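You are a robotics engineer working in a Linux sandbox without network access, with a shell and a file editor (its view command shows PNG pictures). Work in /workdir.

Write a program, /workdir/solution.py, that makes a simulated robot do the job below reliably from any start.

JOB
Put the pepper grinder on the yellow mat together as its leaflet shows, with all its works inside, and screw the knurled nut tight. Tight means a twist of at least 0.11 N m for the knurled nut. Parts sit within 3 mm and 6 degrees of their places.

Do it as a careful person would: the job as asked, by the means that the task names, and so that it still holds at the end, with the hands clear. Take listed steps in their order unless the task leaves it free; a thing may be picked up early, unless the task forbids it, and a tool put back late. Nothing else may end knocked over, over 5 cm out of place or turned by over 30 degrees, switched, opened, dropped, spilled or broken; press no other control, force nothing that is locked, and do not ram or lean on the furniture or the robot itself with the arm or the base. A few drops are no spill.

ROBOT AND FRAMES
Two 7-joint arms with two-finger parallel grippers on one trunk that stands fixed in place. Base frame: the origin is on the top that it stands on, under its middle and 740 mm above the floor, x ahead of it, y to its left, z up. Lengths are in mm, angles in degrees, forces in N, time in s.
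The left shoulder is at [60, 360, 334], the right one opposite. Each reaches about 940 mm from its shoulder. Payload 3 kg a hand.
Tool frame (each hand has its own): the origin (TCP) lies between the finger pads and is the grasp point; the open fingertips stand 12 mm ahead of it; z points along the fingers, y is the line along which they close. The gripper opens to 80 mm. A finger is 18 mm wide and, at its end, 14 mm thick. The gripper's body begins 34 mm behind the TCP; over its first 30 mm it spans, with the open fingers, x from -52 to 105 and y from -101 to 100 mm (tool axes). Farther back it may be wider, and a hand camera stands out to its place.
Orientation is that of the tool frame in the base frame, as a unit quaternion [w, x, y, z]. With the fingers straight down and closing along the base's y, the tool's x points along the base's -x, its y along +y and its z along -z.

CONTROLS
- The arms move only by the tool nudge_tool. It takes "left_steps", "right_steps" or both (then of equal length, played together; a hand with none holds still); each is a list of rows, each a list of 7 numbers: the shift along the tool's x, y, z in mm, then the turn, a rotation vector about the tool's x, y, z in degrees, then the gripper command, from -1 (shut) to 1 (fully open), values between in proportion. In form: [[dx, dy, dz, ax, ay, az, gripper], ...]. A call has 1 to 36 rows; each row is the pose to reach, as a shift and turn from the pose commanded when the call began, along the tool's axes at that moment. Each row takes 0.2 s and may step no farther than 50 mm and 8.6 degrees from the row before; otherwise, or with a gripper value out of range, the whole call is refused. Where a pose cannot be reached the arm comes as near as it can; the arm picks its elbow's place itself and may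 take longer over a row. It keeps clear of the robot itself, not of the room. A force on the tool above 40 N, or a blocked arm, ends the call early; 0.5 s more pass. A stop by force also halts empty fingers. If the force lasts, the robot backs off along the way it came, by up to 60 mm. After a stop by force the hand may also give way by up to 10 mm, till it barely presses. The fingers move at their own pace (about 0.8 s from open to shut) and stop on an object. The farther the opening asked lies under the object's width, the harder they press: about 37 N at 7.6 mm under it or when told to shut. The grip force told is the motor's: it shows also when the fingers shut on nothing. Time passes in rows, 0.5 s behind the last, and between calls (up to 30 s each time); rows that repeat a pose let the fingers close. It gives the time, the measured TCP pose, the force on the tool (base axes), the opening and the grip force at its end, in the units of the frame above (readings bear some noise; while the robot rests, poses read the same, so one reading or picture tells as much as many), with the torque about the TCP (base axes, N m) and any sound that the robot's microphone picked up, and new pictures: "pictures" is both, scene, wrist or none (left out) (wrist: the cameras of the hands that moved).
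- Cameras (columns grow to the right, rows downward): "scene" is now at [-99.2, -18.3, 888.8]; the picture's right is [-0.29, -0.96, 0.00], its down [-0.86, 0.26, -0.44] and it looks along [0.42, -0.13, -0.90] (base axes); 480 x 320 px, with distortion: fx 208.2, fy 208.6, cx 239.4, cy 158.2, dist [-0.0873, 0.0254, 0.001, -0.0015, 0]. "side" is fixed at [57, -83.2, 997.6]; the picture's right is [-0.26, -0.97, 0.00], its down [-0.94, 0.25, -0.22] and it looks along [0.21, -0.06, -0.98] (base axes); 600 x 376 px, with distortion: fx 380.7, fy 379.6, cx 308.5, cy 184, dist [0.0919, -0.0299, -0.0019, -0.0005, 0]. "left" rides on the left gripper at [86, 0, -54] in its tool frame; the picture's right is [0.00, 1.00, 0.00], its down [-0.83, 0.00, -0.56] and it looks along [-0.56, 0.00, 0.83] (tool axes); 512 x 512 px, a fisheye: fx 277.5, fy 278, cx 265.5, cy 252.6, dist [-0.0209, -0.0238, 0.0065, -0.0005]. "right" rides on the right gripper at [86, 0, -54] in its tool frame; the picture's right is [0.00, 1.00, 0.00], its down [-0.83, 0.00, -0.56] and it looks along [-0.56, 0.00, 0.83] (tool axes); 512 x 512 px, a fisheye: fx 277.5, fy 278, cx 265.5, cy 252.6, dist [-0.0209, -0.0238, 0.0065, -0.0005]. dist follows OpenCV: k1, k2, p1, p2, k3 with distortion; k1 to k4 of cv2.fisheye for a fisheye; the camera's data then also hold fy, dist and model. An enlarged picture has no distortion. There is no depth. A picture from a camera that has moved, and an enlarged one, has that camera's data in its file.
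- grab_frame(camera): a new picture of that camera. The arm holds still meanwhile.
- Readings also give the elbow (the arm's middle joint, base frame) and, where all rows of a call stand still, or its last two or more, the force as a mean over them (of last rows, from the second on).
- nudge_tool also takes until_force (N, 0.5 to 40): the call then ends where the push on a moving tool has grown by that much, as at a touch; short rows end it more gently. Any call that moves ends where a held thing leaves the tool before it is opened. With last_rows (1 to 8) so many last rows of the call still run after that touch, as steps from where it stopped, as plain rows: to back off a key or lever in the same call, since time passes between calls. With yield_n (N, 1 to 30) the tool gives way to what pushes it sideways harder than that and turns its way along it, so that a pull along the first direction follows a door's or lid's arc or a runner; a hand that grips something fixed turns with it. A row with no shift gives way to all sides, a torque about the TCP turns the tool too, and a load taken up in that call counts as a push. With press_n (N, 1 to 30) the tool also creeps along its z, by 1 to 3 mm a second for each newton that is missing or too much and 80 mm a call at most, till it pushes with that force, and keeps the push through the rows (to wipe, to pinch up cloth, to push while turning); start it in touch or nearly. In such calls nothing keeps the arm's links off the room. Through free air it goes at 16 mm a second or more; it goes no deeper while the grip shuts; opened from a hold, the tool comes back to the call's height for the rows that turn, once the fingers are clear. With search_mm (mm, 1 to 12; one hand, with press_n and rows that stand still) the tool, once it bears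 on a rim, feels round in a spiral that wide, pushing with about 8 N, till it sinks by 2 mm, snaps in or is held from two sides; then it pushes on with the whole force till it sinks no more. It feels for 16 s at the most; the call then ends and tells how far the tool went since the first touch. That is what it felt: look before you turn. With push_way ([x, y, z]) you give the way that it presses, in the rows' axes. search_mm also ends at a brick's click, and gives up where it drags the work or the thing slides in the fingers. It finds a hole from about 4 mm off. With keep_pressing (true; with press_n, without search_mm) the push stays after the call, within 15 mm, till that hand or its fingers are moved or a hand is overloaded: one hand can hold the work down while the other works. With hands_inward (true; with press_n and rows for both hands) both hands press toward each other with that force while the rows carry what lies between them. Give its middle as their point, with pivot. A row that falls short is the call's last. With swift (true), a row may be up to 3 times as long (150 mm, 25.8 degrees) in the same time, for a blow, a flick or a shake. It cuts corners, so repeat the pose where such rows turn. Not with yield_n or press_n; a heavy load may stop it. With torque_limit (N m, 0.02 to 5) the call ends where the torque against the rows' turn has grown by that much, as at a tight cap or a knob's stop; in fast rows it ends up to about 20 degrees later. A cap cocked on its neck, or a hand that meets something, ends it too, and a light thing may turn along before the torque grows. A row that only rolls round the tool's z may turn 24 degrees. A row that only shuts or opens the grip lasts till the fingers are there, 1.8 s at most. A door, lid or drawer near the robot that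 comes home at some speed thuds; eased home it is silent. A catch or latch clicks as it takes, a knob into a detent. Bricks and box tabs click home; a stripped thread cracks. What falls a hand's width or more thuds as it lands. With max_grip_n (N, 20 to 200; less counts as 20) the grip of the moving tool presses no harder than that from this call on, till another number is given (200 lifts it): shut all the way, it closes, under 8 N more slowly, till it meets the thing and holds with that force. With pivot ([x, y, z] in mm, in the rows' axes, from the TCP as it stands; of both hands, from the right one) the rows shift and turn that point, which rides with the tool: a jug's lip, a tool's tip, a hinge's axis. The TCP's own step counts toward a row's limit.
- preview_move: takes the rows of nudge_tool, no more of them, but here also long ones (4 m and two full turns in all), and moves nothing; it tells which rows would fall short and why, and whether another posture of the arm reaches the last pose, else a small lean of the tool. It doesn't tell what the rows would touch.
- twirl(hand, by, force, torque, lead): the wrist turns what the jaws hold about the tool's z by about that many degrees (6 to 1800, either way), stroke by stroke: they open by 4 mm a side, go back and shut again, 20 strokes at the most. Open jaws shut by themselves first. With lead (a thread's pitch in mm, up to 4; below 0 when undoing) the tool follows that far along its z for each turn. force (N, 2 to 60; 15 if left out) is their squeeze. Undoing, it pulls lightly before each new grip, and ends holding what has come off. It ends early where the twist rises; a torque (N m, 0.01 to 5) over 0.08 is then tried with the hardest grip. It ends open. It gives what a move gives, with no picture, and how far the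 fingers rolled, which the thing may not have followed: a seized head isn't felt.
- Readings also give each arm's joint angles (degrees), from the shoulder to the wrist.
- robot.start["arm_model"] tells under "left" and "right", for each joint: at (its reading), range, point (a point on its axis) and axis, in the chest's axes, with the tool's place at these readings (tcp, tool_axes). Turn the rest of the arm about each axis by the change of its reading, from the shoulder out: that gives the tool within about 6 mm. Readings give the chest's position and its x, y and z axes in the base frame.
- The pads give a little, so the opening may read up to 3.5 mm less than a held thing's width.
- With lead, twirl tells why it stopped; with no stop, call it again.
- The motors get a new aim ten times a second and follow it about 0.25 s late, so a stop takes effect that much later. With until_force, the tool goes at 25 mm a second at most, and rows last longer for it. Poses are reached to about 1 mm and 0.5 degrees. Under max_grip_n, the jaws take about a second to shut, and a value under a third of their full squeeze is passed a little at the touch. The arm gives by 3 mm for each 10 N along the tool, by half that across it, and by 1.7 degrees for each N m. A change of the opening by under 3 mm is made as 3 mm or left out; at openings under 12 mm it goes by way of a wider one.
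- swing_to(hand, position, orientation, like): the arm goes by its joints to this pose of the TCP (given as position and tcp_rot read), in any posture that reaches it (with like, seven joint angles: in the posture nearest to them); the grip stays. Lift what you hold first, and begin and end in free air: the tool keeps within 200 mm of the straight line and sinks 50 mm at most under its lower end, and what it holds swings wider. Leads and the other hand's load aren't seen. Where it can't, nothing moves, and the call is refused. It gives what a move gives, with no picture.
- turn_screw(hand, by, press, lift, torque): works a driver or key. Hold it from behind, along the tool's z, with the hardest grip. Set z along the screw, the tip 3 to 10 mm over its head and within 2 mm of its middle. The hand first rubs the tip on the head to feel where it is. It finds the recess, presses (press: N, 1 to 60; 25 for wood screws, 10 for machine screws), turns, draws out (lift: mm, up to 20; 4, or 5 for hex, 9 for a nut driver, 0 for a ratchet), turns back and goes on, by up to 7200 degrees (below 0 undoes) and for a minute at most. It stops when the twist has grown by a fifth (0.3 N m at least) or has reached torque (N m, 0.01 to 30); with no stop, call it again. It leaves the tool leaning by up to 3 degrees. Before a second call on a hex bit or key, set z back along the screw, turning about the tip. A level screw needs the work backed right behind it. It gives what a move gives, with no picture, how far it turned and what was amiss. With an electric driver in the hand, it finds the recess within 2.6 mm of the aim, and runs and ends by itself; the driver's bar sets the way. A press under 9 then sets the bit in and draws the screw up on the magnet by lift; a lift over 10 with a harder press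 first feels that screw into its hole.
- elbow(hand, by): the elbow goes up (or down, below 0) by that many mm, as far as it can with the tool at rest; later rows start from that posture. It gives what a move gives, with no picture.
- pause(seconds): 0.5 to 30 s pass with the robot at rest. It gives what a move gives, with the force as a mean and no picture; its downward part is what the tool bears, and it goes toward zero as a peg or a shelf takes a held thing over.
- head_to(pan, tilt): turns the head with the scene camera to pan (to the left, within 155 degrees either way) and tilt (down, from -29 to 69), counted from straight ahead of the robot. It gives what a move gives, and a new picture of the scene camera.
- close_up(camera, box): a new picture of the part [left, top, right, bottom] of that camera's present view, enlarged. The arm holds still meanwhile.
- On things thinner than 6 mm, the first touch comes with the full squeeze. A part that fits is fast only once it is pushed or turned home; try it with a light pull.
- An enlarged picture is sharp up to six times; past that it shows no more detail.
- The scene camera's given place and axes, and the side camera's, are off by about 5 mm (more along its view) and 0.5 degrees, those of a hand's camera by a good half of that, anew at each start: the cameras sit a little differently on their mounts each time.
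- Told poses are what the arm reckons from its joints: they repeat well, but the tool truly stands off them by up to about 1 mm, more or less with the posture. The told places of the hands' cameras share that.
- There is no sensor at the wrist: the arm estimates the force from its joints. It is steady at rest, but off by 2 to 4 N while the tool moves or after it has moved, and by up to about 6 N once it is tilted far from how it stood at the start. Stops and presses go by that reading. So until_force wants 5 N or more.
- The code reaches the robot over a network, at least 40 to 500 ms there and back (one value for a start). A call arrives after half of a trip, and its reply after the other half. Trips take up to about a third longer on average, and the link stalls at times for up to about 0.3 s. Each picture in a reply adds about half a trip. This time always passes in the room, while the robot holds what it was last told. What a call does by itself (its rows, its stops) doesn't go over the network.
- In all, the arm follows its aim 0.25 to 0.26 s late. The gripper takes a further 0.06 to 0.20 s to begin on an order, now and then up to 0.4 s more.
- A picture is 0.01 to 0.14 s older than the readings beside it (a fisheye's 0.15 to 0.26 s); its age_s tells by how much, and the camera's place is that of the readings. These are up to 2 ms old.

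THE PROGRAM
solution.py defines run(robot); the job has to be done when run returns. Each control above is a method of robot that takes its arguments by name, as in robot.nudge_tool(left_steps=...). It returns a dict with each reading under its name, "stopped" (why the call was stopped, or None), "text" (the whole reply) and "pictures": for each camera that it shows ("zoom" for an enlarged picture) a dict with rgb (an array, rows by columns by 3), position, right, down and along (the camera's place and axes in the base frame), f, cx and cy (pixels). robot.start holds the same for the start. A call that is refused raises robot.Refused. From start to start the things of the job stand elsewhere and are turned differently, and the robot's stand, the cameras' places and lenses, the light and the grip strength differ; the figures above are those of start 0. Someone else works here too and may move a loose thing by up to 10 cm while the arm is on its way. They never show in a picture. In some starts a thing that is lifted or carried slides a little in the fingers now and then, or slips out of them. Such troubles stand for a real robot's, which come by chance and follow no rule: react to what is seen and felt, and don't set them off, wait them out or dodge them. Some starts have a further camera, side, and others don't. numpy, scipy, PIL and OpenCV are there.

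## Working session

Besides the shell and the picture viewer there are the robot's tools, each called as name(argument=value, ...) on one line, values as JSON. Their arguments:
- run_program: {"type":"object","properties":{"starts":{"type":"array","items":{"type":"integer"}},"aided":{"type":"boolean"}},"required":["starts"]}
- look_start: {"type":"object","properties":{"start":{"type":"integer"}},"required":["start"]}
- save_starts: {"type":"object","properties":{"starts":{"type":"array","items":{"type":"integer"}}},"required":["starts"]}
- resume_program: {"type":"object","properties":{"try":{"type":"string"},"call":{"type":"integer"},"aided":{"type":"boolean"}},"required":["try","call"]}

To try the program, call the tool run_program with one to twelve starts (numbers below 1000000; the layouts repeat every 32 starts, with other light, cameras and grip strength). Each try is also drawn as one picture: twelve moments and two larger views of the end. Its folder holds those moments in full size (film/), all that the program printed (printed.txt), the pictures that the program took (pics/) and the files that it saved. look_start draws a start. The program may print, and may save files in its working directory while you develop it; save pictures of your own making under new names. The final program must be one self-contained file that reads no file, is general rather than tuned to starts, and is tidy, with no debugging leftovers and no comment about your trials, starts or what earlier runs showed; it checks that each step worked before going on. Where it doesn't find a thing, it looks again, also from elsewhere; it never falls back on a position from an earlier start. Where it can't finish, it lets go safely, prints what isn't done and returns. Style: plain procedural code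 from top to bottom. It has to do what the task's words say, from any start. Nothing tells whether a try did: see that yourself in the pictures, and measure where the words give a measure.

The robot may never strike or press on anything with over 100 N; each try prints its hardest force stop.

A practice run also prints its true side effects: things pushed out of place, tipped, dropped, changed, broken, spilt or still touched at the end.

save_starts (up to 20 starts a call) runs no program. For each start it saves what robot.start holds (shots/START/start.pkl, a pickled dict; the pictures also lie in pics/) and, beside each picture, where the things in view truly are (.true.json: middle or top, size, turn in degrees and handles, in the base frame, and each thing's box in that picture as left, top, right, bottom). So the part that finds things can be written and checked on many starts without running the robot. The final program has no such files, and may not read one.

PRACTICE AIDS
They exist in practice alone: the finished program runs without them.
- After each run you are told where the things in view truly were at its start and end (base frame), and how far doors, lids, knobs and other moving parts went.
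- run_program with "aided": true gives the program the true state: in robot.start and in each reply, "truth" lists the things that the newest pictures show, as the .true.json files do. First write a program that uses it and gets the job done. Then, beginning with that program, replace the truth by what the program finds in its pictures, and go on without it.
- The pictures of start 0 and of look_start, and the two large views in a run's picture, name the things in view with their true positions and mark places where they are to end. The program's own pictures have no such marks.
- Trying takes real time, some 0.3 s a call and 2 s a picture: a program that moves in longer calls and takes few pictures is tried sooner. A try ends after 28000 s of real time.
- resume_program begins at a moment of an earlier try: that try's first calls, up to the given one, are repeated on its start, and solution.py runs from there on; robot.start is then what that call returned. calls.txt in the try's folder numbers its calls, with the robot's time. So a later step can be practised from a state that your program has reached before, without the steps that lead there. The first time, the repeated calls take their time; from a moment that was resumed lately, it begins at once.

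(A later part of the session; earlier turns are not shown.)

```bash
cd /workdir && cat src/00_head.py src/10_kin.py src/20_move.py
```

```text
"""Puts the pepper grinder together: spindle, cone, ring, spring, body, guide bush, head, knurled nut.

Lengths are in mm and angles in degrees. A part's pose is [x, y, z of its foot, lean about x, lean about y, yaw].
"""
from itertools import product
from types import SimpleNamespace

import cv2
import numpy as np
from scipy.spatial.transform import Rotation as Rot

UP = np.array([0.0, 0.0, 1.0])

# Outlines and rims are (radius, height) pairs; "square" is half the side of a square hole and its height;
# "rests" are the tilts at which a part can come to rest (ring, spring and bush are the same either way up);
# "colour" is brightness, redness and blueness, as logarithms of their ratios to those of the yellow mat.
SHAPES = {
    "spindle": dict(profile=[(3.0, 126.0), (3.0, 133.0), (2.0, 134.0)], rims=[(2.0, 134.0)], rests=(0, 101), colour=(0.05, -0.13, 0.45)),
    "cone": dict(profile=[(12.9, 0), (12.9, 7.5), (8.3, 17)], rims=[(8.3, 17), (12.7, 0)], square=(3.49, 17),
                 rests=(0, 117, 180), colour=(-0.5, -0.15, 0.6)),
    "ring": dict(profile=[(17.8, 0), (19, 1.2), (19, 17.3), (17.8, 18.5)], rims=[(13.6, 18.5), (17.8, 18.5), (13.6, 0), (17.8, 0)],
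                 rests=(0, 90), colour=(-0.05, -0.1, 0.6)),
    "spring": dict(profile=[(6.7, 0.5), (6.7, 19.2)], rims=[(5.2, 19.6), (5.2, 0)], rests=(0, 90), colour=(-0.5, 0.14, -0.3)),
    "body": dict(profile=[(26, 0), (27, 2), (27, 14), (25, 78), (25, 84.5), (24, 86)], rims=[(13.85, 86), (19.3, 0)],
                 rests=(0, 92, 180), colour=(-0.85, 0.15, 0.5)),
    "bush": dict(profile=[(12.6, 0), (13.6, 1), (13.6, 10.4), (12.6, 11.4)], rims=[(4.82, 11.4), (4.82, 0)],
                 rests=(0, 90), colour=(-0.85, -0.2, 0.75)),
    "head": dict(profile=[(22, 0), (24, 3), (25.9, 12), (26, 19), (24.5, 25), (22.6, 30), (17, 34.3), (12, 36.2)],
                 rims=[(14, 0), (22, 0)], square=(3.49, 36.2), rests=(0, 95, 124, 141, 159, 180), colour=(-0.8, 0.17, 0.5)),
    "nut": dict(profile=[(8.3, 0), (10.5, 3), (10.5, 13), (7.7, 15.8), (3, 17.2)], rims=[(10.3, 13.5), (8.1, 0), (2.7, 0)],
                rests=(0, 90, 180), colour=(0.05, -0.2, 0.75)),
}
FOOT_RADIUS, FOOT_HEIGHT, SHAFT_HALF, SHOULDER, TIP = 26.85, 5.0, 3.21, 124.5, 134.0
CORNERS = np.array([[1, 1], [-1, 1], [-1, -1], [1, -1]])

# Width at the grip, height of the fingertips over the part's foot, and height of its foot in the grinder.
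WIDTH = dict(spindle=7, cone=26, ring=38, spring=13.5, body=51, bush=27, head=52, nut=20.5)
FINGERTIPS = dict(spindle=96, cone=2, ring=3, spring=3, body=73, bush=2.5, head=7, nut=3)
# For gripping a lying part by its end faces: their distance, and how far above its axis to grip.
END_FACES = dict(spindle=(5, 22), ring=(18.5, 13), bush=(11.4, 8), head=(36.2, 12), nut=(17.2, 4))
SEAT = dict(cone=5.7, ring=5.5, spring=22.5, body=5.8, bush=86.4, head=91.7, nut=127.8)
LOWEST, GRINDER_GRIP = dict(bush=89.5), 116
MAT, JAW_ROOM, GRIP, FREE_AIR, HOVER, PUSH, LEAD = 0.3, 18, 30, 200, 52, 60, 5
STANDING, UPSIDE_DOWN, LEANS = 20, 150, (0, -12, 12, -25, 24, -38, 34, -48, -55)
PITCH, STROKE, TIGHT, STIFFNESS = 1.0, 280, 0.14, 2.4
PROBES = [(0, 0, 0), (0, 0, 0), (1.2, 0, 3), (-1.2, 0, -3), (0, 1.2, 6), (0, -1.2, -6)]

# How high the things beside the mat may stand, by their distance from its edge.
NEIGHBOURS = [(52, 12), (66, 14), (80, 20), (95, 26), (110, 33), (130, 33), (155, 33), (180, 33), (210, 70), (210, 95), (210, 116)]

# The hand without its fingers, as boxes in the tool frame: palm, side box, camera, its bracket, wrist, knob, cable.
HAND_BOXES = [[(-19, -102, -55), (19, 102, -34)], [(-24, -102, -100), (24, 102, -50)], [(-52, -16, -82), (-24, 16, -46)],
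              [(68, -16, -78), (94, 16, -47.5)], [(94, -16, -80), (105, 16, -57)], [(24, -8, -95), (70, 8, -62)],
              [(-42, -42, -215), (42, 42, -95)], [(0, -88, -140), (75, 0, -95)], [(-8, 40, -115), (8, 105, -90)]]
CAMERA_PLACE = np.array([86.3, 0, -54.7])
MOUNT_DOUBT = np.array([3, 3, 3, 0.4, 0.4, 0.4])
CAMERA_AXES = np.array([[0, 1, 0], [-0.8267, 0, -0.5627], [-0.5627, 0, 0.8267]])


class GiveUp(Exception):
    """The job can't be finished."""


class Retry(Exception):
    """A step went wrong; it is begun anew after another look round."""


# ---------------------------------------------------------------- kinematics

def unit(vector):
    return vector / np.linalg.norm(vector)


def heading(vector):
    return np.degrees(np.arctan2(vector[1], vector[0]))


def spin(yaw):
    return Rot.from_euler("z", yaw, degrees=True).as_matrix()


def tool_axes(yaw, lean=0):
    """Fingers down with the camera behind them, seen along yaw; a lean tips the fingers ahead and the camera down."""
    return spin(yaw) @ Rot.from_euler("y", -lean, degrees=True).as_matrix() @ np.diag([-1.0, 1.0, -1.0])


def turn_of(angles):
    """Rotation of a part from its two leans and its yaw."""
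    return Rot.from_rotvec([angles[0], angles[1], 0], degrees=True).as_matrix() @ spin(angles[2])


def pose_of(position, rot):
    """A part's pose from the place of its foot and its rotation."""
    lean = unit(np.cross(UP, rot[:, 2]) + [1e-9, 0, 0]) * np.degrees(np.arccos(np.clip(rot[2, 2], -1, 1)))
    return np.array([*position, lean[0], lean[1], heading((turn_of([lean[0], lean[1], 0]).T @ rot)[:, 0])])


def tilt_of(pose):
    return np.hypot(pose[3], pose[4])


def chain(arm, q):
    """Joint points, joint axes, TCP and tool axes (base frame) for each row of joint angles."""
    rot, shift = np.tile(arm.chest_axes, (len(q), 1, 1)), np.tile(arm.chest, (len(q), 1))
    points, axes = [], []
    for i in range(7):
        point, axis = arm.model["point"][i], arm.model["axis"][i]
        points.append(rot @ point + shift)
        axes.append(rot @ axis)
        turn = Rot.from_rotvec(np.outer(q[:, i] - arm.model["at"][i], axis), degrees=True).as_matrix()
        shift = shift + np.einsum("nij,nj->ni", rot, point - turn @ point)
        rot = rot @ turn
    return np.stack(points, 1), np.stack(axes, 1), rot @ arm.model["tcp"] + shift, rot @ arm.model["tool_axes"].T


def joint_limits(arm):
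    """The joints' ranges, but with the wrist never bent backward: from there the arm may find no way out."""
    low, high = arm.model["range"].T
    return np.where(np.arange(7) == 5, 1.0, low), high


def strain(arm, q):
    """How awkward postures are (twisted links, joints near their ends), and the gradient of that."""
    low, high = joint_limits(arm)
    twist = np.array([0, 0, 1 / 60, 0, 1 / 70, 0, 0]) ** 2
    room = np.array([20, 20, 20, 14, 20, 14, 25])
    under, over = np.maximum(0, low + room - q) / 10, np.maximum(0, q - high + room) / 10
    return (twist * q ** 2 + under ** 2 + over ** 2).sum(1), 2 * twist * q + (over - under) / 5


def solve_joints(arm, q, position, rot, rounds, ease=60):
    """Brings each row of joint angles to its pose, easing its strain on the way; tells which rows got there."""
    low, high = joint_limits(arm)
    for k in range(rounds):
        points, axes, tcp, tool = chain(arm, q)
        miss = np.hstack([(position - tcp) / 300, Rot.from_matrix(rot @ tool.transpose(0, 2, 1)).as_rotvec()])
        jac = np.concatenate([np.cross(axes, tcp[:, None] - points) / 300, axes], 2).transpose(0, 2, 1)
        drift = np.radians(np.clip(-ease * strain(arm, q)[1], -6, 6)) * (k < rounds - 8)
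        want = miss - np.einsum("nij,nj->ni", jac, drift)
        gram = jac @ jac.transpose(0, 2, 1) + 1e-3 * np.eye(6)
        step = np.degrees(drift + np.einsum("nji,nj->ni", jac, np.linalg.solve(gram, want[..., None])[..., 0]))
        q = np.clip(q + step / np.maximum(1, np.abs(step).max(1, keepdims=True) / 20), low + 2, high - 2)
    return q, np.abs(miss).max(1) < 0.004


def follow(arm, paths, rots):
    """Postures along tool paths (n, points, 3) with their orientations (n, points, 3, 3).

    Returns, for every way found, the path's index, its postures and their worst strain.
    """
    facing = heading((paths[:, -1] - arm.shoulder).T) * arm.model["axis"][0][2]
    seeds = [(swing, wrist, roll) for swing, wrist in ((0, 0), (15, 100), (-15, -100)) for roll in (-130, 40)]
    index = np.repeat(np.arange(len(paths)), len(seeds))
    q = np.array([[ahead - swing, 20, swing, 135, wrist, 20, roll] for ahead in facing for swing, wrist, roll in seeds], float)
    q, reached = solve_joints(arm, q, paths[index, -1], rots[index, -1], 45)
    index, track = index[reached], q[reached][:, None]
    for k in range(paths.shape[1] - 2, -1, -1):
        if len(index) == 0:
            break
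        q, reached = solve_joints(arm, track[:, 0], paths[index, k], rots[index, k], 12, 20)
        reached &= np.abs(q - track[:, 0]).max(1) < 35
        index, track = index[reached], np.concatenate([q[:, None], track], 1)[reached]
    return index, track, strain(arm, track.reshape(-1, 7))[0].reshape(track.shape[:2]).max(1, initial=0)


# ---------------------------------------------------------------- keeping clear of the room

def size_of(name):
    """Largest radius and height of a part."""
    profile = np.array(SHAPES[name]["profile"])
    return (FOOT_RADIUS if name == "spindle" else profile[:, 0].max()), profile[-1, 1]


def circle(radius, height, count):
    angle = np.arange(count) * 2 * np.pi / count
    return np.column_stack([radius * np.cos(angle), radius * np.sin(angle), np.full(count, height)])


def column(radius, low, high):
    """Points on an upright cylinder."""
    heights = np.linspace(low, high, int((high - low) / 12) + 2)
    return np.vstack([circle(radius, height, max(6, int(radius * 0.7))) for height in heights])


def surface(name, pose):
    """Points on a part."""
    if name == "spindle":
        points = np.vstack([column(FOOT_RADIUS, 0, FOOT_HEIGHT), column(4.5, 0, SHOULDER), column(3, SHOULDER, TIP)])
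    else:
        points = column(size_of(name)[0], 0, size_of(name)[1])
    return points @ turn_of(pose[3:]).T + pose[:3]


def obstacles(job, without=()):
    """Points on the things that stand about, save the parts named. Other people's things lie beside the mat."""
    inward = -np.sign(job.mat[:, 1].mean())
    edge, rows = (job.mat[:, 1] * inward).max(), np.arange(job.mat[:, 0].min() + 15, job.mat[:, 0].max() - 30, 14)
    others = np.array([[x, (edge + off) * inward, height] for off, height in NEIGHBOURS for x in rows])
    for pose in job.places.values():
        others = others[np.linalg.norm(others[:, :2] - pose[:2], axis=1) > 45]
    return np.vstack([others] + [surface(name, pose) for name, pose in job.places.items() if name not in without])


def hand_boxes(opening):
    fingers = [[(-9, opening / 2, -7), (9, opening / 2 + 15, 12)], [(-12, opening / 2 + 4, -36), (12, opening / 2 + 29, -7)]]
    mirrored = [[(a[0], -b[1], a[2]), (b[0], -a[1], b[2])] for a, b in fingers]
    return np.array(fingers + mirrored + HAND_BOXES, float)


def box_corners(boxes):
    return boxes[:, [[a, b, c] for a in (0, 1) for b in (0, 1) for c in (0, 1)], np.arange(3)]


def gap_to_points(path, rots, boxes, points):
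    """Least distance of boxes in the tool frame from some points, while the tool goes along a path."""
    local = ((points - np.reshape(path, (-1, 1, 3))) @ rots).reshape(-1, 3)
    local = local[((local > boxes[:, 0].min(0) - 25) & (local < boxes[:, 1].max(0) + 25)).all(1)]
    beyond = np.maximum(boxes[:, 0, None] - local, local - boxes[:, 1, None])
    return (np.linalg.norm(np.maximum(beyond, 0), axis=2) + np.minimum(beyond.max(2), 0)).min(initial=25)


def gap_to_leaflet(job, points):
    """Distance of points from the leaflet, a sheet that leans back from its foot behind the mat."""
    ahead = (np.polyval(job.leaflet, points[..., 1]) + 0.5 * points[..., 2] - points[..., 0]) * 0.89
    return np.maximum(ahead, points[..., 2] - 270)


def hand_gap(job, way, boxes, points):
    """Least gap that a hand and its load keep from the things about, the leaflet and (counted more lightly) the table.

    The fingers may graze the leaflet.
    """
    corners = np.einsum("kij,bcj->kbci", way.rots, box_corners(boxes)) + way.path[:, None, None]
    gap = min(gap_to_leaflet(job, corners[:, :4]).min() + 8, gap_to_leaflet(job, corners[:, 4:]).min(),
              2.5 * corners[:, 4:4 + len(HAND_BOXES), :, 2].min())
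    return min(gap, gap_to_points(way.path, way.rots, boxes, points)) if gap > 0 else gap


def forearm(arm, postures):
    """Points in the middle of the wrist and the forearm."""
    joints, _, tcp, tool = chain(arm, postures)
    return np.stack([tcp - 180 * tool[:, :, 2], joints[:, 5], (2 * joints[:, 5] + joints[:, 3]) / 3], 1).reshape(-1, 3)


def forearm_gap(job, way, points):
    nearest = np.linalg.norm(way.forearm[:, None] - points, axis=2).min()
    return min(gap_to_leaflet(job, way.forearm).min(), way.forearm[:, 2].min() - 10, nearest) - 65


def is_in_way(job, way, name, pose, margin):
    points = surface(name, pose)
    return min(gap_to_points(way.path, way.rots, way.boxes, points), np.linalg.norm(way.forearm[:, None] - points, axis=2).min() - 65) < margin


def way_down(arm, stops, rot, top, cost=0.0):
    """A way of the tool from free air, at the height top, through some stops; its first stop has the index LEAD.

    Where the wrist is too near the arm's own base to come straight down, it comes in on an arc about the shoulder.
    """
    first, shares = stops[0] - arm.shoulder, np.linspace(1, 0, LEAD, endpoint=False)
    if np.hypot(*(first - 207 * rot[:, 2])[:2]) > 320:
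        lead, turns = stops[0] + np.outer(shares, max(0, top - stops[0][2]) * UP), np.tile(np.eye(3), (LEAD, 1, 1))
    else:
        low, high = np.arcsin(np.clip([first[2], top + 20 - arm.shoulder[2]] / np.linalg.norm(first), -1, 1))
        turns = Rot.from_rotvec(np.outer(shares * max(0, high - low), unit(np.cross(first, UP)))).as_matrix()
        lead = arm.shoulder + turns @ first
    return SimpleNamespace(path=np.vstack([lead, stops]), rots=np.concatenate([turns @ rot, [rot] * len(stops)]), cost=cost)


def best_first(ways):
    return sorted(ways, key=lambda way: way.cost)


def rank(job, arm, ways, boxes, points):
    """The ways that the arm can go without touching anything, the best first."""
    robot = [column(85, 0, 80) + arm.shoulder * [1, 1, 0], column(66, 90, 300) + arm.shoulder * [1, 1, 0], column(45, 0, 300)]
    for way in ways:
        way.gap = hand_gap(job, way, boxes, np.vstack([points, *robot]))
    ways = [way for way in ways if way.gap > 3]
    if not ways:
        return []
    index, tracks, strains = follow(arm, np.array([way.path for way in ways]), np.array([way.rots for way in ways]))
    ranked = []
    for k in np.unique(index):
        way, easiest = ways[k], np.where(index == k, strains, np.inf).argmin()
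        way.posture, way.forearm, way.boxes = tracks[easiest, 0], forearm(arm, tracks[easiest]), boxes
        way.gap = min(way.gap, forearm_gap(job, way, points))
        way.cost += strains[easiest] + (max(0, 22 - way.gap) / 7) ** 2
        if way.gap > 3:
            ranked.append(way)
    return best_first(ranked)


# ---------------------------------------------------------------- moving the arms

def take_readings(job, reply):
    for arm in job.arms.values():
        if arm.name + "_position" in reply:
            arm.position = np.array(reply[arm.name + "_position"], float)
            arm.measured_rot = Rot.from_quat(np.roll(reply[arm.name + "_tcp_rot"], -1)).as_matrix()
            arm.joints = np.array(reply[arm.name + "_joint angles"], float)
            arm.force = np.array(reply[arm.name + "_ft_force"], float)
            arm.torque = np.array(reply[arm.name + "_wrist_torque"], float)
            arm.opening = reply[arm.name + "_opening"]
    return reply


def make_job(robot):
    """The state that the steps share. An arm's aim and rot are its commanded pose."""
    start = robot.start
    job = SimpleNamespace(robot=robot, arms={}, places={}, done=["spindle"], mat=None, leaflet=[np.inf], looks=0, spindle_yaw=0.0)
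    for name in ("right", "left"):
        model = {key: np.array(value, float) for key, value in start["arm_model"][name].items()}
        chest, chest_axes = np.array(start["chest position"], float), np.array(start["chest axes"], float).T
        job.arms[name] = SimpleNamespace(name=name, model=model, chest=chest, chest_axes=chest_axes, jaws=80.0, load=None,
                                         shoulder=chest + chest_axes @ model["point"][0], lens=start["pictures"][name],
                                         mount=np.zeros(6), mount_doubt=MOUNT_DOUBT, way=None)
    take_readings(job, start)
    for arm in job.arms.values():
        arm.aim, arm.rot = arm.position, arm.measured_rot
    return job


def row_to(arm, position, rot):
    turn = Rot.from_matrix(arm.rot.T @ rot).as_rotvec(degrees=True)
    return [*map(float, (position - arm.aim) @ arm.rot), *map(float, turn), float(arm.jaws / 40 - 1)]


def mind_load(arm, reply):
    if arm.load is not None and (arm.opening < arm.load.width - 4 or "left the tool" in str(reply["stopped"])):
        name, arm.load = arm.load.name, None
        raise Retry(f"the {name} slipped out of the fingers")


def play(job, arm, rows, position, rot, **options):
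    """Plays rows that end at this pose. Tells whether the tool got there, give or take the arm's yield."""
    begin = arm.aim
    reply = take_readings(job, job.robot.nudge_tool(**{arm.name + "_steps": rows}, **options))
    near = np.linalg.norm(arm.position - position) < 5 + 0.4 * np.linalg.norm(arm.force)
    arrived = near and not reply["stopped"] and Rot.from_matrix(rot.T @ arm.measured_rot).magnitude() < 0.05
    if arrived:
        arm.aim, arm.rot = position, rot
    else:
        line = position - begin
        arm.aim = begin + line * np.dot(arm.position - begin, line) / max(np.dot(line, line), 1e-6)
        if np.linalg.norm(arm.aim - arm.position) > 3 or Rot.from_matrix(arm.rot.T @ arm.measured_rot).magnitude() > 0.015:
            arm.aim, arm.rot = arm.position, arm.measured_rot
    mind_load(arm, reply)
    return arrived


def travel(job, arm, path, rots, step=30, **options):
    """Moves the tool through some poses along straight lines. Tells whether it got there."""
    rows = [np.array(row_to(arm, arm.aim, arm.rot))]
    for position, rot in zip(path, rots):
        row = np.array(row_to(arm, position, rot))
        count = max(np.linalg.norm((row - rows[-1])[:3]) / step, np.linalg.norm((row - rows[-1])[3:6]) / 7)
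        rows += list(np.linspace(rows[-1], row, 1 + int(np.clip(np.ceil(count), 1, 36 // len(path))))[1:])
    return play(job, arm, np.array(rows[1:]).tolist(), np.array(path[-1], float), rots[-1], **options)


def slide(job, arm, position, rot=None, **options):
    return travel(job, arm, [np.array(position, float)], [arm.rot if rot is None else rot], **options)


def wind(job, arm, centre, by, sink=0.0, step=8):
    """Turns the hand clockwise about the upright line through centre, and sinks it on the way."""
    rows = []
    for share in np.linspace(0, 1, int(np.ceil(abs(by) / step)) + 1)[1:]:
        position = centre + spin(-by * share) @ (arm.aim - centre) - sink * share * UP
        rows.append(row_to(arm, position, arm.rot))
        rows[-1][3:6] = map(float, -by * share * arm.rot[2])
    return play(job, arm, rows, position, spin(-by) @ arm.rot)


def set_jaws(job, arm, opening, **options):
    arm.jaws = float(np.clip(opening, 0, 80))
    play(job, arm, [row_to(arm, arm.aim, arm.rot)] * 2, arm.aim, arm.rot, **options)


def in_reach(job, arm, way):
    """Asks the robot whether the tool can follow a way from where it stands."""
    rows = [row_to(arm, position, rot) for position, rot in zip(way.path[1:], way.rots[1:])]
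    return "fall short" not in job.robot.preview_move(**{arm.name + "_steps": rows})["text"]


def swing_once(job, arm, position, rot, posture):
    orientation = np.roll(Rot.from_matrix(rot).as_quat(), 1)
    try:
        reply = job.robot.swing_to(hand=arm.name, position=[*map(float, position)], orientation=[*map(float, orientation)],
                                   like=[*map(float, posture)])
    except job.robot.Refused:
        return False
    take_readings(job, reply)
    arrived = np.linalg.norm(arm.position - position) < 5 and Rot.from_matrix(rot.T @ arm.measured_rot).magnitude() < 0.04
    arm.aim, arm.rot = (np.array(position, float), rot) if arrived else (arm.position, arm.measured_rot)
    mind_load(arm, reply)
    return arrived


def swing(job, arm, position, rot, posture):
    """Goes by the joints to a pose in free air, in stages if the robot finds no way in one. Tells whether it got there."""
    for _ in range(5):
        if swing_once(job, arm, position, rot, posture):
            return True
        stages = arm.joints + np.outer([0.5, 0.25, 0.12], posture - arm.joints)
        _, _, places, rots = chain(arm, stages)
        free = (places[:, 2] > min(arm.position[2], position[2]) - 15) & (gap_to_leaflet(job, places) > 60)
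        worth = np.abs(stages - arm.joints).max(1) > 10
        if not any(swing_once(job, arm, places[k], rots[k], stages[k]) for k in np.flatnonzero(free & worth)):
            break
    return False


def enter(job, arm, ways):
    """Goes to the first stop of the best way that the robot itself finds in reach. Tells whether there was one."""
    for way in ways[:12]:
        leave(job, arm)
        if swing(job, arm, way.path[0], way.rots[0], way.posture) and in_reach(job, arm, way):
            arm.way = way
            if travel(job, arm, way.path[1:LEAD + 1], way.rots[1:LEAD + 1], until_force=12):
                return True
            if np.linalg.norm(arm.force) > 9:
                raise Retry("the hand met something on its way down")
    leave(job, arm)
    return False


def leave(job, arm):
    """Goes straight up to the first stop of the way that the arm is on, and from there back into free air."""
    way = arm.way
    if way is not None:
        if arm.aim[2] < way.path[LEAD, 2] - 1:
            slide(job, arm, [*arm.aim[:2], way.path[LEAD, 2]], step=15)
        here = np.abs(way.path[:LEAD + 1, 2] - arm.aim[2])[::-1].argmin()
        back = slice(max(LEAD - here - 1, 0), None, -1)
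        travel(job, arm, way.path[back], way.rots[back] @ way.rots[LEAD - here].T @ arm.rot)
        arm.way = None


def go_to(job, arm, poses):
    """Goes to the easiest of these poses in free air. Tells whether one was in reach."""
    leave(job, arm)
    index, tracks, strains = follow(arm, np.array([[place] for place, _ in poses], float), np.array([[rot] for _, rot in poses]))
    return any(swing(job, arm, *poses[index[k]], tracks[k, 0]) for k in np.argsort(strains)[:6])
```

```bash
cd /workdir && cat src/30_fit.py src/40_find.py
```

```text
# ---------------------------------------------------------------- fitting a part to pictures

def mounted(view, mount):
    """Place and axes of a hand camera, corrected by how it sits on its mount."""
    if not mount.any():
        return view.position, view.axes
    return view.position + mount[:3] @ view.axes, Rot.from_rotvec(mount[3:], degrees=True).as_matrix() @ view.axes


def project(view, mount, points):
    position, axes = mounted(view, mount)
    seen = (points - position) @ axes.T
    return seen[..., :2] / seen[..., 2:] * view.f + view.centre


def segment(start, end, count):
    share = (np.arange(count)[:, None] + 1) / (count + 1)
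    return start + share * (np.array(end) - start), np.tile(np.array(end) - start, (count, 1))


def silhouette(profile, to_pixels):
    """Points and directions along the outline of a round part, leaving out hollow flanks."""
    cloud = np.vstack([circle(radius, height, 72) for radius, height in profile])
    pixels = to_pixels(cloud)
    order = cv2.convexHull(pixels.astype(np.float32), returnPoints=False)[:, 0]
    order = np.append(order, order[0])
    length = np.append(0, np.cumsum(np.linalg.norm(np.diff(pixels[order], axis=0), axis=1)))
    at = np.linspace(0, length[-1], 90, endpoint=False)
    k = np.searchsorted(length, at, side="right") - 1
    along = cloud[order[k + 1]] - cloud[order[k]]
    points = cloud[order[k]] + along * ((at - length[k]) / (length[k + 1] - length[k]))[:, None]
    solid = np.abs(along[:, 2]) < 25
    return points[solid], along[solid], pixels[order]


def shaft_edges(eye, to_pixels, keyed):
    """Pieces of edge on the spindle below its tip: the foot, and the shaft as a square bar or, of unknown yaw, as a round one."""
    pieces = [silhouette([(FOOT_RADIUS, 0.3), (FOOT_RADIUS, FOOT_HEIGHT)], to_pixels)[:2]]
    for k in range(4 if keyed else 0):
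        corner, neighbour = CORNERS[k] * SHAFT_HALF, CORNERS[k - 1] * SHAFT_HALF
        pieces.append(segment([*corner, SHOULDER], [*neighbour, SHOULDER], 10))
        if (CORNERS[k] * eye[:2] > SHAFT_HALF).any():
            pieces.append(segment([*corner, SHOULDER], [*corner, SHOULDER - 24], 16))
    for side in () if keyed else (-3.8, 3.8):
        flank = side * unit(np.cross(UP, eye))
        pieces.append(segment(flank + SHOULDER * UP, flank + 40 * UP, 24))
    return pieces


def edges(name, pose, view, mount, keyed=True):
    """Points (in the part's frame) on the edges that a view shows of a part, and their normals in the picture.

    Unless keyed, the edges that depend on the part's yaw are left out.
    """
    shape, rot = SHAPES[name], turn_of(pose[3:])
    to_pixels = lambda points: project(view, mount, points @ rot.T + pose[:3])
    eye = (mounted(view, mount)[0] - pose[:3]) @ rot
    faces_eye = lambda height: unit(eye - height * UP)[2] * (1 if height else -1) > 0.15
    points, along, hull = silhouette(shape["profile"], to_pixels)
    pieces = [(points, along)]
    for rim in (circle(radius, height, 40) for radius, height in shape["rims"] if faces_eye(height)):
        pieces.append((rim, np.cross(UP, rim)))
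    if keyed and "square" in shape and tilt_of(pose) < 60:
        half, height = shape["square"]
        pieces += [segment([*CORNERS[k] * half, height], [*CORNERS[k - 1] * half, height], 10) for k in range(4)]
    if name == "spindle":
        pieces = pieces if keyed else [(points[::5], along[::5])]
        for points, along in shaft_edges(eye, to_pixels, keyed and tilt_of(pose) < 60):
            free = [cv2.pointPolygonTest(hull.astype(np.float32), tuple(p), True) < -2 for p in to_pixels(points)]
            pieces.append((points[free], along[free]))
    points, along = (np.vstack(column) for column in zip(*pieces))
    pixels = to_pixels(points)
    step = to_pixels(points + along * 0.01) - pixels
    normals = step[:, ::-1] * [1, -1] / np.linalg.norm(step, axis=1, keepdims=True)
    inside = ((pixels > 6) & (pixels < np.array(view.rgb.shape[1::-1]) - 7)).all(1)
    return points[inside], normals[inside]


def make_view(picture):
    rgb = picture["rgb"].astype(np.float32)
    smooth = cv2.GaussianBlur(np.sqrt(rgb + 12), (0, 0), 1.1)
    slopes = [cv2.Sobel(smooth, cv2.CV_32F, *order, ksize=3) / 8 for order in ((1, 0), (0, 1))]
    grain = np.median(np.sqrt((slopes[0] ** 2 + slopes[1] ** 2).sum(2)))
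    return SimpleNamespace(rgb=rgb, slopes=[slope / grain for slope in slopes], f=picture["f"],
                           position=np.array(picture["position"]), centre=np.array([picture["cx"], picture["cy"]]),
                           axes=np.array([picture["right"], picture["down"], picture["along"]]))


def contrast(view, pixels, normals):
    """Slope of the colours across and along edges at these pixels, in units of the picture's grain."""
    u, v = (np.ascontiguousarray(pixels[..., k], np.float32) for k in (0, 1))
    du, dv = (cv2.remap(slope, u, v, cv2.INTER_LINEAR) for slope in view.slopes)
    nu, nv = normals[:, None, None, 0], normals[:, None, None, 1]
    return np.linalg.norm(du * nu + dv * nv, axis=2), np.linalg.norm(du * nv - dv * nu, axis=2)


def find_edges(view, pixels, normals, reach):
    """How far along each normal the clearest near edge lies, and how sure that is (0 to 1)."""
    offsets = np.arange(-reach - 1, reach + 1.01, 0.5)
    across, along = contrast(view, pixels[:, None] + offsets[:, None] * normals[:, None], normals)
    middle = across[:, 1:-1]
    sure = np.clip((middle - 1.5 * along[:, 1:-1] - 1) / 4, 0, None)
    merit = ((middle > across[:, :-2]) & (middle >= across[:, 2:])) * np.sqrt(np.minimum(sure, 4))
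    best = (merit * np.exp(-(offsets[1:-1] / reach) ** 2 * 1.5)).argmax(1)
    rows = np.arange(len(pixels))
    before, peak, after = (across[rows, best + k] for k in range(3))
    between = np.clip((after - before) / (2 * (2 * peak - before - after) + 1e-6), -1, 1)
    return offsets[best + 1] + between / 2, np.minimum(merit[rows, best], 1) ** 2


def best_shift(view, pixels, normals, reach):
    """The shift of a whole outline, in pixels, that lays it best on the picture's edges."""
    steps = np.arange(-reach, reach + 1, 2.0)
    shifts = np.stack(np.meshgrid(steps, steps), -1).reshape(-1, 2)
    across, along = contrast(view, pixels[:, None] + shifts, normals)
    score = np.clip((across - 1.5 * along - 1) / 6, 0, 1).mean(0).reshape(len(steps), -1)
    return shifts[cv2.GaussianBlur(score.astype(np.float32), (0, 0), 1.0).argmax()]


def fit(name, views, pose, doubt, mount, mount_doubt=0.0, keyed=True, slack=0.1):
    """Fits a part's pose (x, y, z of its foot, two leans, yaw) to the edges in some views.

    The doubts are standard deviations of the guesses. Returns the pose, the mount, the share of the part's edges
    that was found in each view, and the pose's remaining doubt.
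    """
    guess, rot = np.concatenate([pose[:3], np.zeros(3), mount, np.zeros(2 * len(views))]), turn_of(pose[3:])
    top = pose[:3] + rot[:, 2] * size_of(name)[1]
    scales = [view.f / max((top - view.position) @ view.axes[2], np.linalg.norm(top - view.position) / 2) for view in views]
    spread = np.concatenate([doubt, np.ones(6) * mount_doubt, np.repeat(scales, 2) * slack]) + 1e-6
    state = guess.copy()

    def pixels_of(state, k, points):
        return project(views[k], state[6:12], points @ (turn_of(state[3:6]) @ rot).T + state[:3]) + state[12 + 2 * k:14 + 2 * k]

    for round_, reach in enumerate((10, 10, 7, 5, 4, 3, 3, 3)):
        normal_matrix, pull, found = np.diag(spread ** -2.0), (guess - state) / spread ** 2, []
        for k, view in enumerate(views):
            points, normals = edges(name, pose_of(state[:3], turn_of(state[3:6]) @ rot), view, state[6:12], keyed)
            if len(points) < 10:
                found.append(0.0)
                continue
            pixels = pixels_of(state, k, points)
            shift = np.zeros(2)
            if round_ == 0:
                shift = best_shift(view, pixels, normals, min(80, int(2.5 * scales[k] * np.hypot(spread[:2].max(), spread[6]))))
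            miss, sure = find_edges(view, pixels + shift, normals, reach)
            weight = sure / (1 + (miss / (0.35 * reach)) ** 2) / (2.0 * (1 + reach / 3)) ** 2
            slope = np.zeros((len(points), len(state)))
            for i in [*range(12), 12 + 2 * k, 13 + 2 * k]:
                slope[:, i] = ((pixels_of(state + 0.01 * np.eye(len(state))[i], k, points) - pixels) * normals).sum(1) / 0.01
            normal_matrix += slope.T @ (slope * weight[:, None])
            pull += slope.T @ (weight * (miss + normals @ shift))
            found.append(float(np.mean(sure * (np.abs(miss) < 2))))
        state = state + np.linalg.solve(normal_matrix, pull)
    return SimpleNamespace(pose=pose_of(state[:3], turn_of(state[3:6]) @ rot), mount=state[6:12], found=np.array(found),
                           shifts=state[12:].reshape(-1, 2))


def best_fit(name, views, poses, *doubts, **options):
    """The best of the fits from several guesses, of which the first is the likeliest."""
    fits = [fit(name, views, pose, *doubts, **options) for pose in poses]
    return max(fits, key=lambda seen: seen.found.mean() + 0.04 * (seen is fits[0]))


def fit_any_yaw(name, views, pose, *doubts, **options):
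    """Fits a part whose square hole or shaft may be turned any way."""
    keyed = (name == "spindle" or "square" in SHAPES[name]) and tilt_of(pose) < STANDING
    return best_fit(name, views, [pose + [0, 0, 0, 0, 0, turn] for turn in range(0, 90 if keyed else 1, 15)], *doubts, **options)


def camera_of(arm):
    """Where a hand's camera is told to be."""
    return SimpleNamespace(position=arm.position + arm.rot @ CAMERA_PLACE, axes=CAMERA_AXES @ arm.rot.T)


def fisheye_pixels(lens, position, axes, points):
    seen = (points - position) @ axes.T
    off = np.maximum(np.hypot(seen[..., 0], seen[..., 1]), 1e-9)
    angle = np.arctan2(off, seen[..., 2])
    bent = angle * (1 + sum(k * angle ** (2 * i + 2) for i, k in enumerate(lens["dist"])))
    return seen[..., :2] * (bent / off)[..., None] * [lens["f"], lens["fy"]] + [lens["cx"], lens["cy"]]


def close_look(job, arm, points):
    """An enlarged picture that shows these points."""
    pixels = fisheye_pixels(arm.lens, *mounted(camera_of(arm), arm.mount), points)
    half = np.clip(np.ptp(pixels, axis=0).max() / 2 + 12, 43, 200)
    middle = np.clip((pixels.min(0) + pixels.max(0)) / 2, half, 511 - half)
    box = [int(round(edge)) for edge in (*(middle - half), *(middle + half))]
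    return make_view(job.robot.close_up(camera=arm.name, box=box)["pictures"]["zoom"])


# ---------------------------------------------------------------- finding the mat

def picture_pixels(picture, points):
    """Where points appear in a whole picture of any camera."""
    position, axes = np.array(picture["position"]), np.array([picture["right"], picture["down"], picture["along"]])
    if picture["model"] == "fisheye":
        return fisheye_pixels(picture, position, axes, points)
    seen = (points - position) @ axes.T
    lens = np.array([[picture["f"], 0, picture["cx"]], [0, picture["fy"], picture["cy"]], [0, 0, 1]])
    pixels = cv2.projectPoints(seen.reshape(-1, 3), np.zeros(3), np.zeros(3), lens, np.array(picture["dist"]))[0]
    return np.where(np.hypot(seen[..., :1], seen[..., 1:2]) < 1.7 * seen[..., 2:], pixels.reshape(*points.shape[:-1], 2), -9)


def mat_outline(pictures):
    """The corners of the largest yellow patch on the table, or None."""
    ground = np.stack(np.meshgrid(np.arange(0, 760, 4.0), np.arange(-860, 860, 4.0), [0.0]), -1)[:, :, 0]
    yellow = np.zeros(ground.shape[:2], np.uint8)
    for picture in pictures:
        plan = cv2.remap(picture["rgb"], picture_pixels(picture, ground).astype(np.float32), None, cv2.INTER_LINEAR)
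        yellow |= cv2.inRange(cv2.cvtColor(cv2.blur(plan, (3, 3)), cv2.COLOR_RGB2HSV), (12, 120, 35), (36, 255, 255))
    count, labels, stats, _ = cv2.connectedComponentsWithStats(cv2.morphologyEx(yellow, cv2.MORPH_OPEN, np.ones((5, 5))))
    if count < 2 or stats[1:, cv2.CC_STAT_AREA].max() < 1500:
        return None
    patch = ground[labels == 1 + stats[1:, cv2.CC_STAT_AREA].argmax(), :2]
    return cv2.boxPoints(cv2.minAreaRect(patch.astype(np.float32)))


def find_mat(job):
    job.mat = mat_outline([job.robot.start["pictures"]["scene"]])
    for pan in (-40, 0, 40, -70, 70):
        if job.mat is None:
            job.mat = mat_outline([job.robot.head_to(pan=pan, tilt=60)["pictures"]["scene"]])
    if job.mat is None:
        raise GiveUp("there is no yellow mat to be seen")


def choose_arm(job):
    """Parks the arm that is farther from the mat and returns the other."""
    arm, idle = sorted(job.arms.values(), key=lambda arm: abs(arm.shoulder[1] - job.mat[:, 1].mean()))
    slide(job, idle, [*idle.aim[:2], 420], until_force=15)
    go_to(job, idle, [([350, idle.shoulder[1], 420], tool_axes(0))])
    slide(job, arm, [*arm.aim[:2], 380], until_force=15)
    return arm


def go_above(job, arm, yaw):
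    """Brings the open hand high above the mat, with its camera looking along yaw. Tells whether it got there."""
    leave(job, arm)
    set_jaws(job, arm, 80)
    rot = tool_axes(yaw)
    return any(go_to(job, arm, [(np.append(job.mat.mean(0), height) + 65 * rot[:, 0], rot)]) for height in (400, 440, 480))


def measure_mat(job, arm):
    """Sees the mat's outline from close by; the leaflet stands just behind it."""
    if go_above(job, arm, 90):
        outline = mat_outline([job.robot.grab_frame(camera=arm.name)["pictures"][arm.name]])
        job.mat = job.mat if outline is None else outline
    job.leaflet = [job.mat[:, 0].max() + 15]


def calibrate(job, arm):
    """Measures the spindle from three sides, and with it how the hand's camera sits on its mount."""
    spindle, views = job.places["spindle"], []
    for yaw in (-60, 40, 140):
        ways = []
        for turn in (0, -20, 20, -40, 40):
            rot = tool_axes(yaw + turn)
            place = spindle[:3] + 185 * UP - 62 * rot[:, 0]
            ways.append(way_down(arm, [place], rot, FREE_AIR + 30, abs(turn) / 20))
        if enter(job, arm, rank(job, arm, ways, hand_boxes(80), obstacles(job))):
            views.append(close_look(job, arm, np.vstack([circle(36, 0, 8), circle(16, TIP, 8)]) + spindle[:3]))
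    if len(views) < 2:
        raise GiveUp("the spindle is out of reach")
    seen = fit_any_yaw("spindle", views, spindle, [2, 2, 0.01, 0.01, 0.01, 5], arm.mount, MOUNT_DOUBT)
    seen = fit("spindle", views, seen.pose, [1, 1, 0.01, 0.01, 0.01, 3], seen.mount, np.array([1, 1, 1, 0.3, 0.3, 0.3]))
    if seen.found.min() < 0.5:
        raise Retry("the spindle is not where it was")
    arm.mount, arm.mount_doubt = seen.mount, np.zeros(6)
    move_grinder(job, seen.pose)
    print('DBG mount', arm.mount)
```

```bash
cd /workdir && cat src/45_survey.py
```

```text
# ---------------------------------------------------------------- looking round the table

def plan_view(arm, whole, tiles, area):
    """An area of the table as seen straight down from where a camera is, pieced together from its pictures."""
    camera = SimpleNamespace(position=np.array(whole["position"]), axes=np.array([whole["right"], whole["down"], whole["along"]]))
    eye, axes = mounted(camera, arm.mount)
    ground = np.stack(np.meshgrid(*(np.arange(low + 2, high, 4.0) for low, high in area.T), [0.0], indexing="ij"), -1)[:, :, 0]
    spread = lambda pixels: cv2.resize(pixels.astype(np.float32), None, fx=8, fy=8)
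    plan = cv2.remap(whole["rgb"], spread(fisheye_pixels(whole, eye, axes, ground)), None, cv2.INTER_LINEAR).astype(np.float32)
    for tile in sorted(tiles, key=lambda tile: tile.f):
        pixels = project(tile, arm.mount, ground)
        inset = np.minimum(pixels, 511 - pixels).min(2)
        piece = cv2.remap(tile.rgb, spread(pixels), None, cv2.INTER_LINEAR)
        if (inset > 0).any():
            exposure = np.median((plan[4::8, 4::8][inset > 0] + 1) / (piece[4::8, 4::8][inset > 0] + 1), axis=0)
            plan += np.clip(spread(inset) / 12, 0, 1)[..., None] * (piece * exposure - plan)
    cy, cx = (eye[:2] - area[0]) * 2 - 0.5
    return make_view(dict(rgb=plan, f=2 * eye[2], cx=cx, cy=cy, position=eye, right=[0, 1, 0], down=[1, 0, 0], along=-UP))


def halved(picture):
    return cv2.resize(picture, None, fx=0.5, fy=0.5, interpolation=cv2.INTER_AREA)


def align_plans(plans):
    """Shifts two plan views, taken from opposite sides, so that the table itself coincides in them."""
    first, second = (halved(np.log(plan.rgb[..., 0] + 20) - np.log(plan.rgb[..., 2] + 20)) for plan in plans)
    shift = np.array(cv2.minMaxLoc(cv2.matchTemplate(second, first[90:-90, 90:-90], cv2.TM_CCOEFF_NORMED)[74:-74, 74:-74])[3]) - 16
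    plans[0].centre, plans[1].centre = plans[0].centre - shift, plans[1].centre + shift


def prepare_plan(job, plan):
    """Adds the mat's colour, and maps (1 mm a pixel) of what is unexplained and of the edges in eight directions."""
    (left, top), (right, bottom) = np.sort(project(plan, np.zeros(6), np.insert(job.mat, 2, 0, axis=1)), axis=0)[1:3].astype(int)
    plan.mat_colour = np.median(plan.rgb[top:bottom:8, left:right:8], axis=(0, 1))
    du, dv = plan.slopes
    uu, uv, vv = (halved((a * b).sum(2)) for a, b in ((du, du), (du, dv), (dv, dv)))
    across = [np.sqrt(np.abs(uu * c * c + 2 * uv * c * s + vv * s * s)) for c, s, _ in circle(1, 0, 16)[:8].astype(np.float32)]
    clear = [np.clip((across[k] - 1.2 * across[k - 4] - 2) / 6, 0, 1) for k in range(8)]
    plan.edges = np.array([cv2.dilate(layer, np.ones((3, 3))) for layer in clear])
    plan.unexplained = np.ones(uu.shape, np.uint8)


def find_leaflet(job, plans):
    """Notes the leaflet's foot, the first long straight edge behind the mat, as x by y."""
    middle, along = job.mat[:, 1].mean(), np.arange(-160, 161, 4.0)
    x, slope = np.meshgrid(job.mat[:, 0].max() + np.arange(14, 80), np.arange(-0.12, 0.121, 0.005))
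    lines = np.stack(np.broadcast_arrays(x[..., None] + slope[..., None] * along, middle + along, 0.0), -1)
    pixels = [np.clip(project(plan, np.zeros(6), lines) / 2, 0, np.array(plan.unexplained.shape[::-1]) - 1).astype(int) for plan in plans]
    score = np.mean([plan.edges[4][at[..., 1], at[..., 0]].mean(2) for plan, at in zip(plans, pixels)], axis=0)
    clear = score > max(0.6, 0.85 * score.max())
    if clear.any():
        first = clear & (x < x[clear].min() + 4)
        job.leaflet = [slope[first].mean(), x[first].mean() - slope[first].mean() * middle - 3]


def outlines(plan, name, pose):
    """Convex polygons that cover a part in a plan view."""
    profiles = [SHAPES[name]["profile"]]
    if name == "spindle":
        profiles = [[(FOOT_RADIUS, 0), (FOOT_RADIUS, FOOT_HEIGHT)], [(4, 0), (4, TIP)]]
    to_pixels = lambda points: project(plan, np.zeros(6), points @ turn_of(pose[3:]).T + pose[:3])
    return [silhouette(profile, to_pixels)[2] for profile in profiles]


def explain(plans, name, pose):
    """Takes a part that has been found out of the search for the others."""
    for plan in plans:
        for outline in outlines(plan, name, pose):
            cv2.fillConvexPoly(plan.unexplained, np.round(outline / 2).astype(np.int32), 0)
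            cv2.polylines(plan.unexplained, [np.round(outline / 2).astype(np.int32)], True, 0, 4)
        plan.edges *= plan.unexplained


def resting_pose(name, place, tilt, yaw, height):
    """The pose of a part that rests at a tilt, with its top toward yaw and its middle over place."""
    pose = pose_of(np.zeros(3), spin(yaw) @ turn_of([0, tilt, 0]))
    middle = turn_of(pose[3:])[:2, 2] * size_of(name)[1] / 2
    profile = np.array(SHAPES[name]["profile"] + [(FOOT_RADIUS, 0)] * (name == "spindle"))
    pose[:3] = *(place[:2] - middle), MAT + height + (profile @ [np.sin(np.radians(tilt)), -np.cos(np.radians(tilt))]).max()
    return pose


def edge_scores(plans, name, pose, steps):
    """The share of a part's unhidden edges that the plan views show, for the pose shifted by all these steps in x and y."""
    shown, unhidden, count = 0, 0, 0
    for plan in plans:
        points, normals = (column[::2] for column in edges(name, pose, plan, np.zeros(6), False))
        points = points @ turn_of(pose[3:]).T + pose[:3]
        gain = plan.position[2] / (plan.position[2] - points[:, 2])
        pixels = (project(plan, np.zeros(6), points)[..., None] / 2 + gain[:, None, None] * steps + 0.25).astype(int)
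        rows, columns = (np.clip(pixels[:, 1 - k], 0, plan.unexplained.shape[k] - 1) for k in (0, 1))
        direction = np.round(heading(normals.T) / 22.5).astype(int) % 8
        shown = shown + plan.edges[direction[:, None, None], rows[:, :, None], columns[:, None]].sum(0)
        unhidden = unhidden + plan.unexplained[rows[:, :, None], columns[:, None]].sum(0)
        count += len(points)
    return shown / (0.8 * unhidden + 0.2 * count + 1e-6)


def sightings(plans, name, tilts, cells, height=0):
    """The likeliest poses of a part at these tilts and this height over the table, within 50 mm of some places."""
    steps, found = np.arange(-50, 51, 2.0), []
    for tilt in tilts:
        turn = 180 if len(SHAPES[name]["rests"]) == 2 and name != "spindle" else 360
        for yaw in np.arange(0, turn, min(15, 450 / size_of(name)[1]) if tilt % 180 else 360):
            for cell in cells:
                scores = edge_scores(plans, name, resting_pose(name, cell, tilt, yaw, height), steps)
                best = np.unravel_index(scores.argmax(), scores.shape)
                found.append((scores[best], cell + steps[list(best)], tilt, yaw))
    chosen = []
    for score, place, tilt, yaw in sorted(found, key=lambda sighting: -sighting[0]):
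        alike = [other for other in chosen if np.linalg.norm(other[0] - place) < 25]
        if len(chosen) < 8 and len(alike) < 4 and all(other[1] != tilt or abs((other[2] - yaw + 180) % 360 - 180) > 40 for other in alike):
            chosen.append((place, tilt, yaw))
    return [resting_pose(name, *sighting, height) for sighting in chosen]


def colour_misfit(plans, name, pose):
    """How far the colour within a part's outline is from what it should be; 0 within the usual spread."""
    ratios = []
    for plan in plans:
        inside = cv2.fillConvexPoly(np.zeros_like(plan.unexplained), np.round(outlines(plan, name, pose)[0] / 2).astype(np.int32), 1)
        ratios.append((plan.rgb[::2, ::2][cv2.erode(inside, np.ones((3, 3))) & plan.unexplained > 0] + 10) / (plan.mat_colour + 10))
    red, green, blue = np.log(np.median(np.vstack(ratios + [np.ones(3)]), axis=0))
    off = np.abs(np.array([green, red - green, blue - green]) - SHAPES[name]["colour"])
    return np.maximum(off / [0.35, 0.12, 0.4] - 1, 0).sum()


def weigh(plans, name, pose):
    """Fits a sighting to the plan views, and gives it a merit that is near 1 where edges and colour bear it out."""
    seen = fit(name, plans, pose, [2, 2, 0.1, 0.01, 0.01, 5], np.zeros(6), keyed=False, slack=1.0)
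    shown = edge_scores(plans, name, seen.pose, np.zeros(1))[0, 0]
    seen.name, seen.merit = name, (2 * shown + seen.found.mean() + seen.found.max()) / 4 - 0.2 * colour_misfit(plans, name, seen.pose)
    return seen


def middle_of(name, pose):
    return pose[:3] + turn_of(pose[3:])[:, 2] * size_of(name)[1] / 2


def best_rest(plans, seen):
    """Compares a sighting with the part's other ways to rest in that place. The more edges one accounts for, the better."""
    rivals = sightings(plans, seen.name, SHAPES[seen.name]["rests"], [middle_of(seen.name, seen.pose)[:2]])
    edge_count = lambda pose: np.mean([len(edges(seen.name, pose, plan, np.zeros(6), False)[0]) for plan in plans])
    return max([seen] + [weigh(plans, seen.name, pose) for pose in rivals], key=lambda seen: seen.merit + edge_count(seen.pose) / 700)


def is_possible(job, seen):
    """A part can't be where another is, nor on the leaflet, whose drawings look much like it."""
    middle = middle_of(seen.name, seen.pose)
    apart = all(np.linalg.norm((middle_of(name, pose) - middle)[:2]) > 12 for name, pose in job.places.items())
    return apart and gap_to_leaflet(job, middle) > -8


def find_loose_parts(job, plans, cells):
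    """Notes the loose parts that the plan views show: first those that stand clear, then toppled and half hidden ones."""
    loose = [name for name in SHAPES if name not in job.done or len(job.done) == 1]
    for thorough, least in ((False, 0.72), (False, 0.66), (True, 0.58)):
        sighted = []
        for name in (name for name in loose if name not in job.places):
            tilts = [tilt for tilt in SHAPES[name]["rests"] if thorough or tilt % 180 == 0]
            sighted += [weigh(plans, name, pose) for pose in sightings(plans, name, tilts, cells)]
        for seen in sorted((seen for seen in sighted if seen.merit > least), key=lambda seen: -seen.merit):
            if seen.name not in job.places and is_possible(job, seen) and weigh(plans, seen.name, seen.pose).merit > least:
                job.places[seen.name] = best_rest(plans, seen).pose
                print('DBG found', seen.name, thorough, job.places[seen.name], round(seen.merit, 2))
                explain(plans, seen.name, job.places[seen.name])


def find_grinder(job, plans, cells):
    """Notes where the spindle stands with the parts that are on it, going by the topmost large one."""
    name = [name for name in job.done if name in ("spindle", "body", "head")][-1]
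    sighted = [weigh(plans, name, pose) for pose in sightings(plans, name, [0], cells, SEAT.get(name, 0))]
    seen = max(sighted, key=lambda seen: seen.merit)
    print('DBG grinder', name, seen.pose, round(seen.merit, 2))
    if seen.merit > 0.5:
        move_grinder(job, np.array([*seen.pose[:2], MAT, 0, 0, job.spindle_yaw]))
        for name in job.done:
            explain(plans, name, job.places[name])


def plan_from(job, arm, yaw):
    """A plan view of the mat and what is around it, from high above, looking along yaw."""
    middle = np.append(job.mat.mean(0).round(), 0)
    if not go_above(job, arm, yaw):
        raise Retry("the hand can't get above the mat")
    whole = job.robot.grab_frame(camera=arm.name)["pictures"][arm.name]
    tile = np.column_stack([CORNERS * [90, 110], np.zeros(4)])
    tiles = [close_look(job, arm, middle + [x, y, 0] + tile) for x in (-230, -50, 130) for y in (-220, 0, 220)]
    return plan_view(arm, whole, tiles, middle[:2] + [[-340, -400], [260, 400]])


def look_round(job, arm):
    """Finds anew where the grinder and the loose parts are; while one is missing, it looks again from other sides."""
    cells, found = [job.mat.mean(0) + [x, y] for x in range(-280, 221, 100) for y in range(-300, 301, 100)], {}
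    for _ in range(3):
        yaw, job.looks, job.places = (90, 45, 135)[job.looks % 3], job.looks + 1, {}
        plans = [plan_from(job, arm, yaw), plan_from(job, arm, yaw - 180)]
        align_plans(plans)
        for plan in plans:
            prepare_plan(job, plan)
        find_leaflet(job, plans)
        if len(job.done) > 1:
            find_grinder(job, plans, cells)
        find_loose_parts(job, plans, cells)
        if len(job.done) == 1 and "spindle" in job.places:
            doubt = [1, 1, 0.1, 0.01, 0.01, 5]
            job.places["spindle"] = fit_any_yaw("spindle", plans, job.places["spindle"], doubt, np.zeros(6), slack=1.0).pose
        job.places = found = {**found, **job.places}
        if len(found) == len(SHAPES):
            return
    if "spindle" not in found:
        raise GiveUp("the spindle is nowhere to be seen")
```

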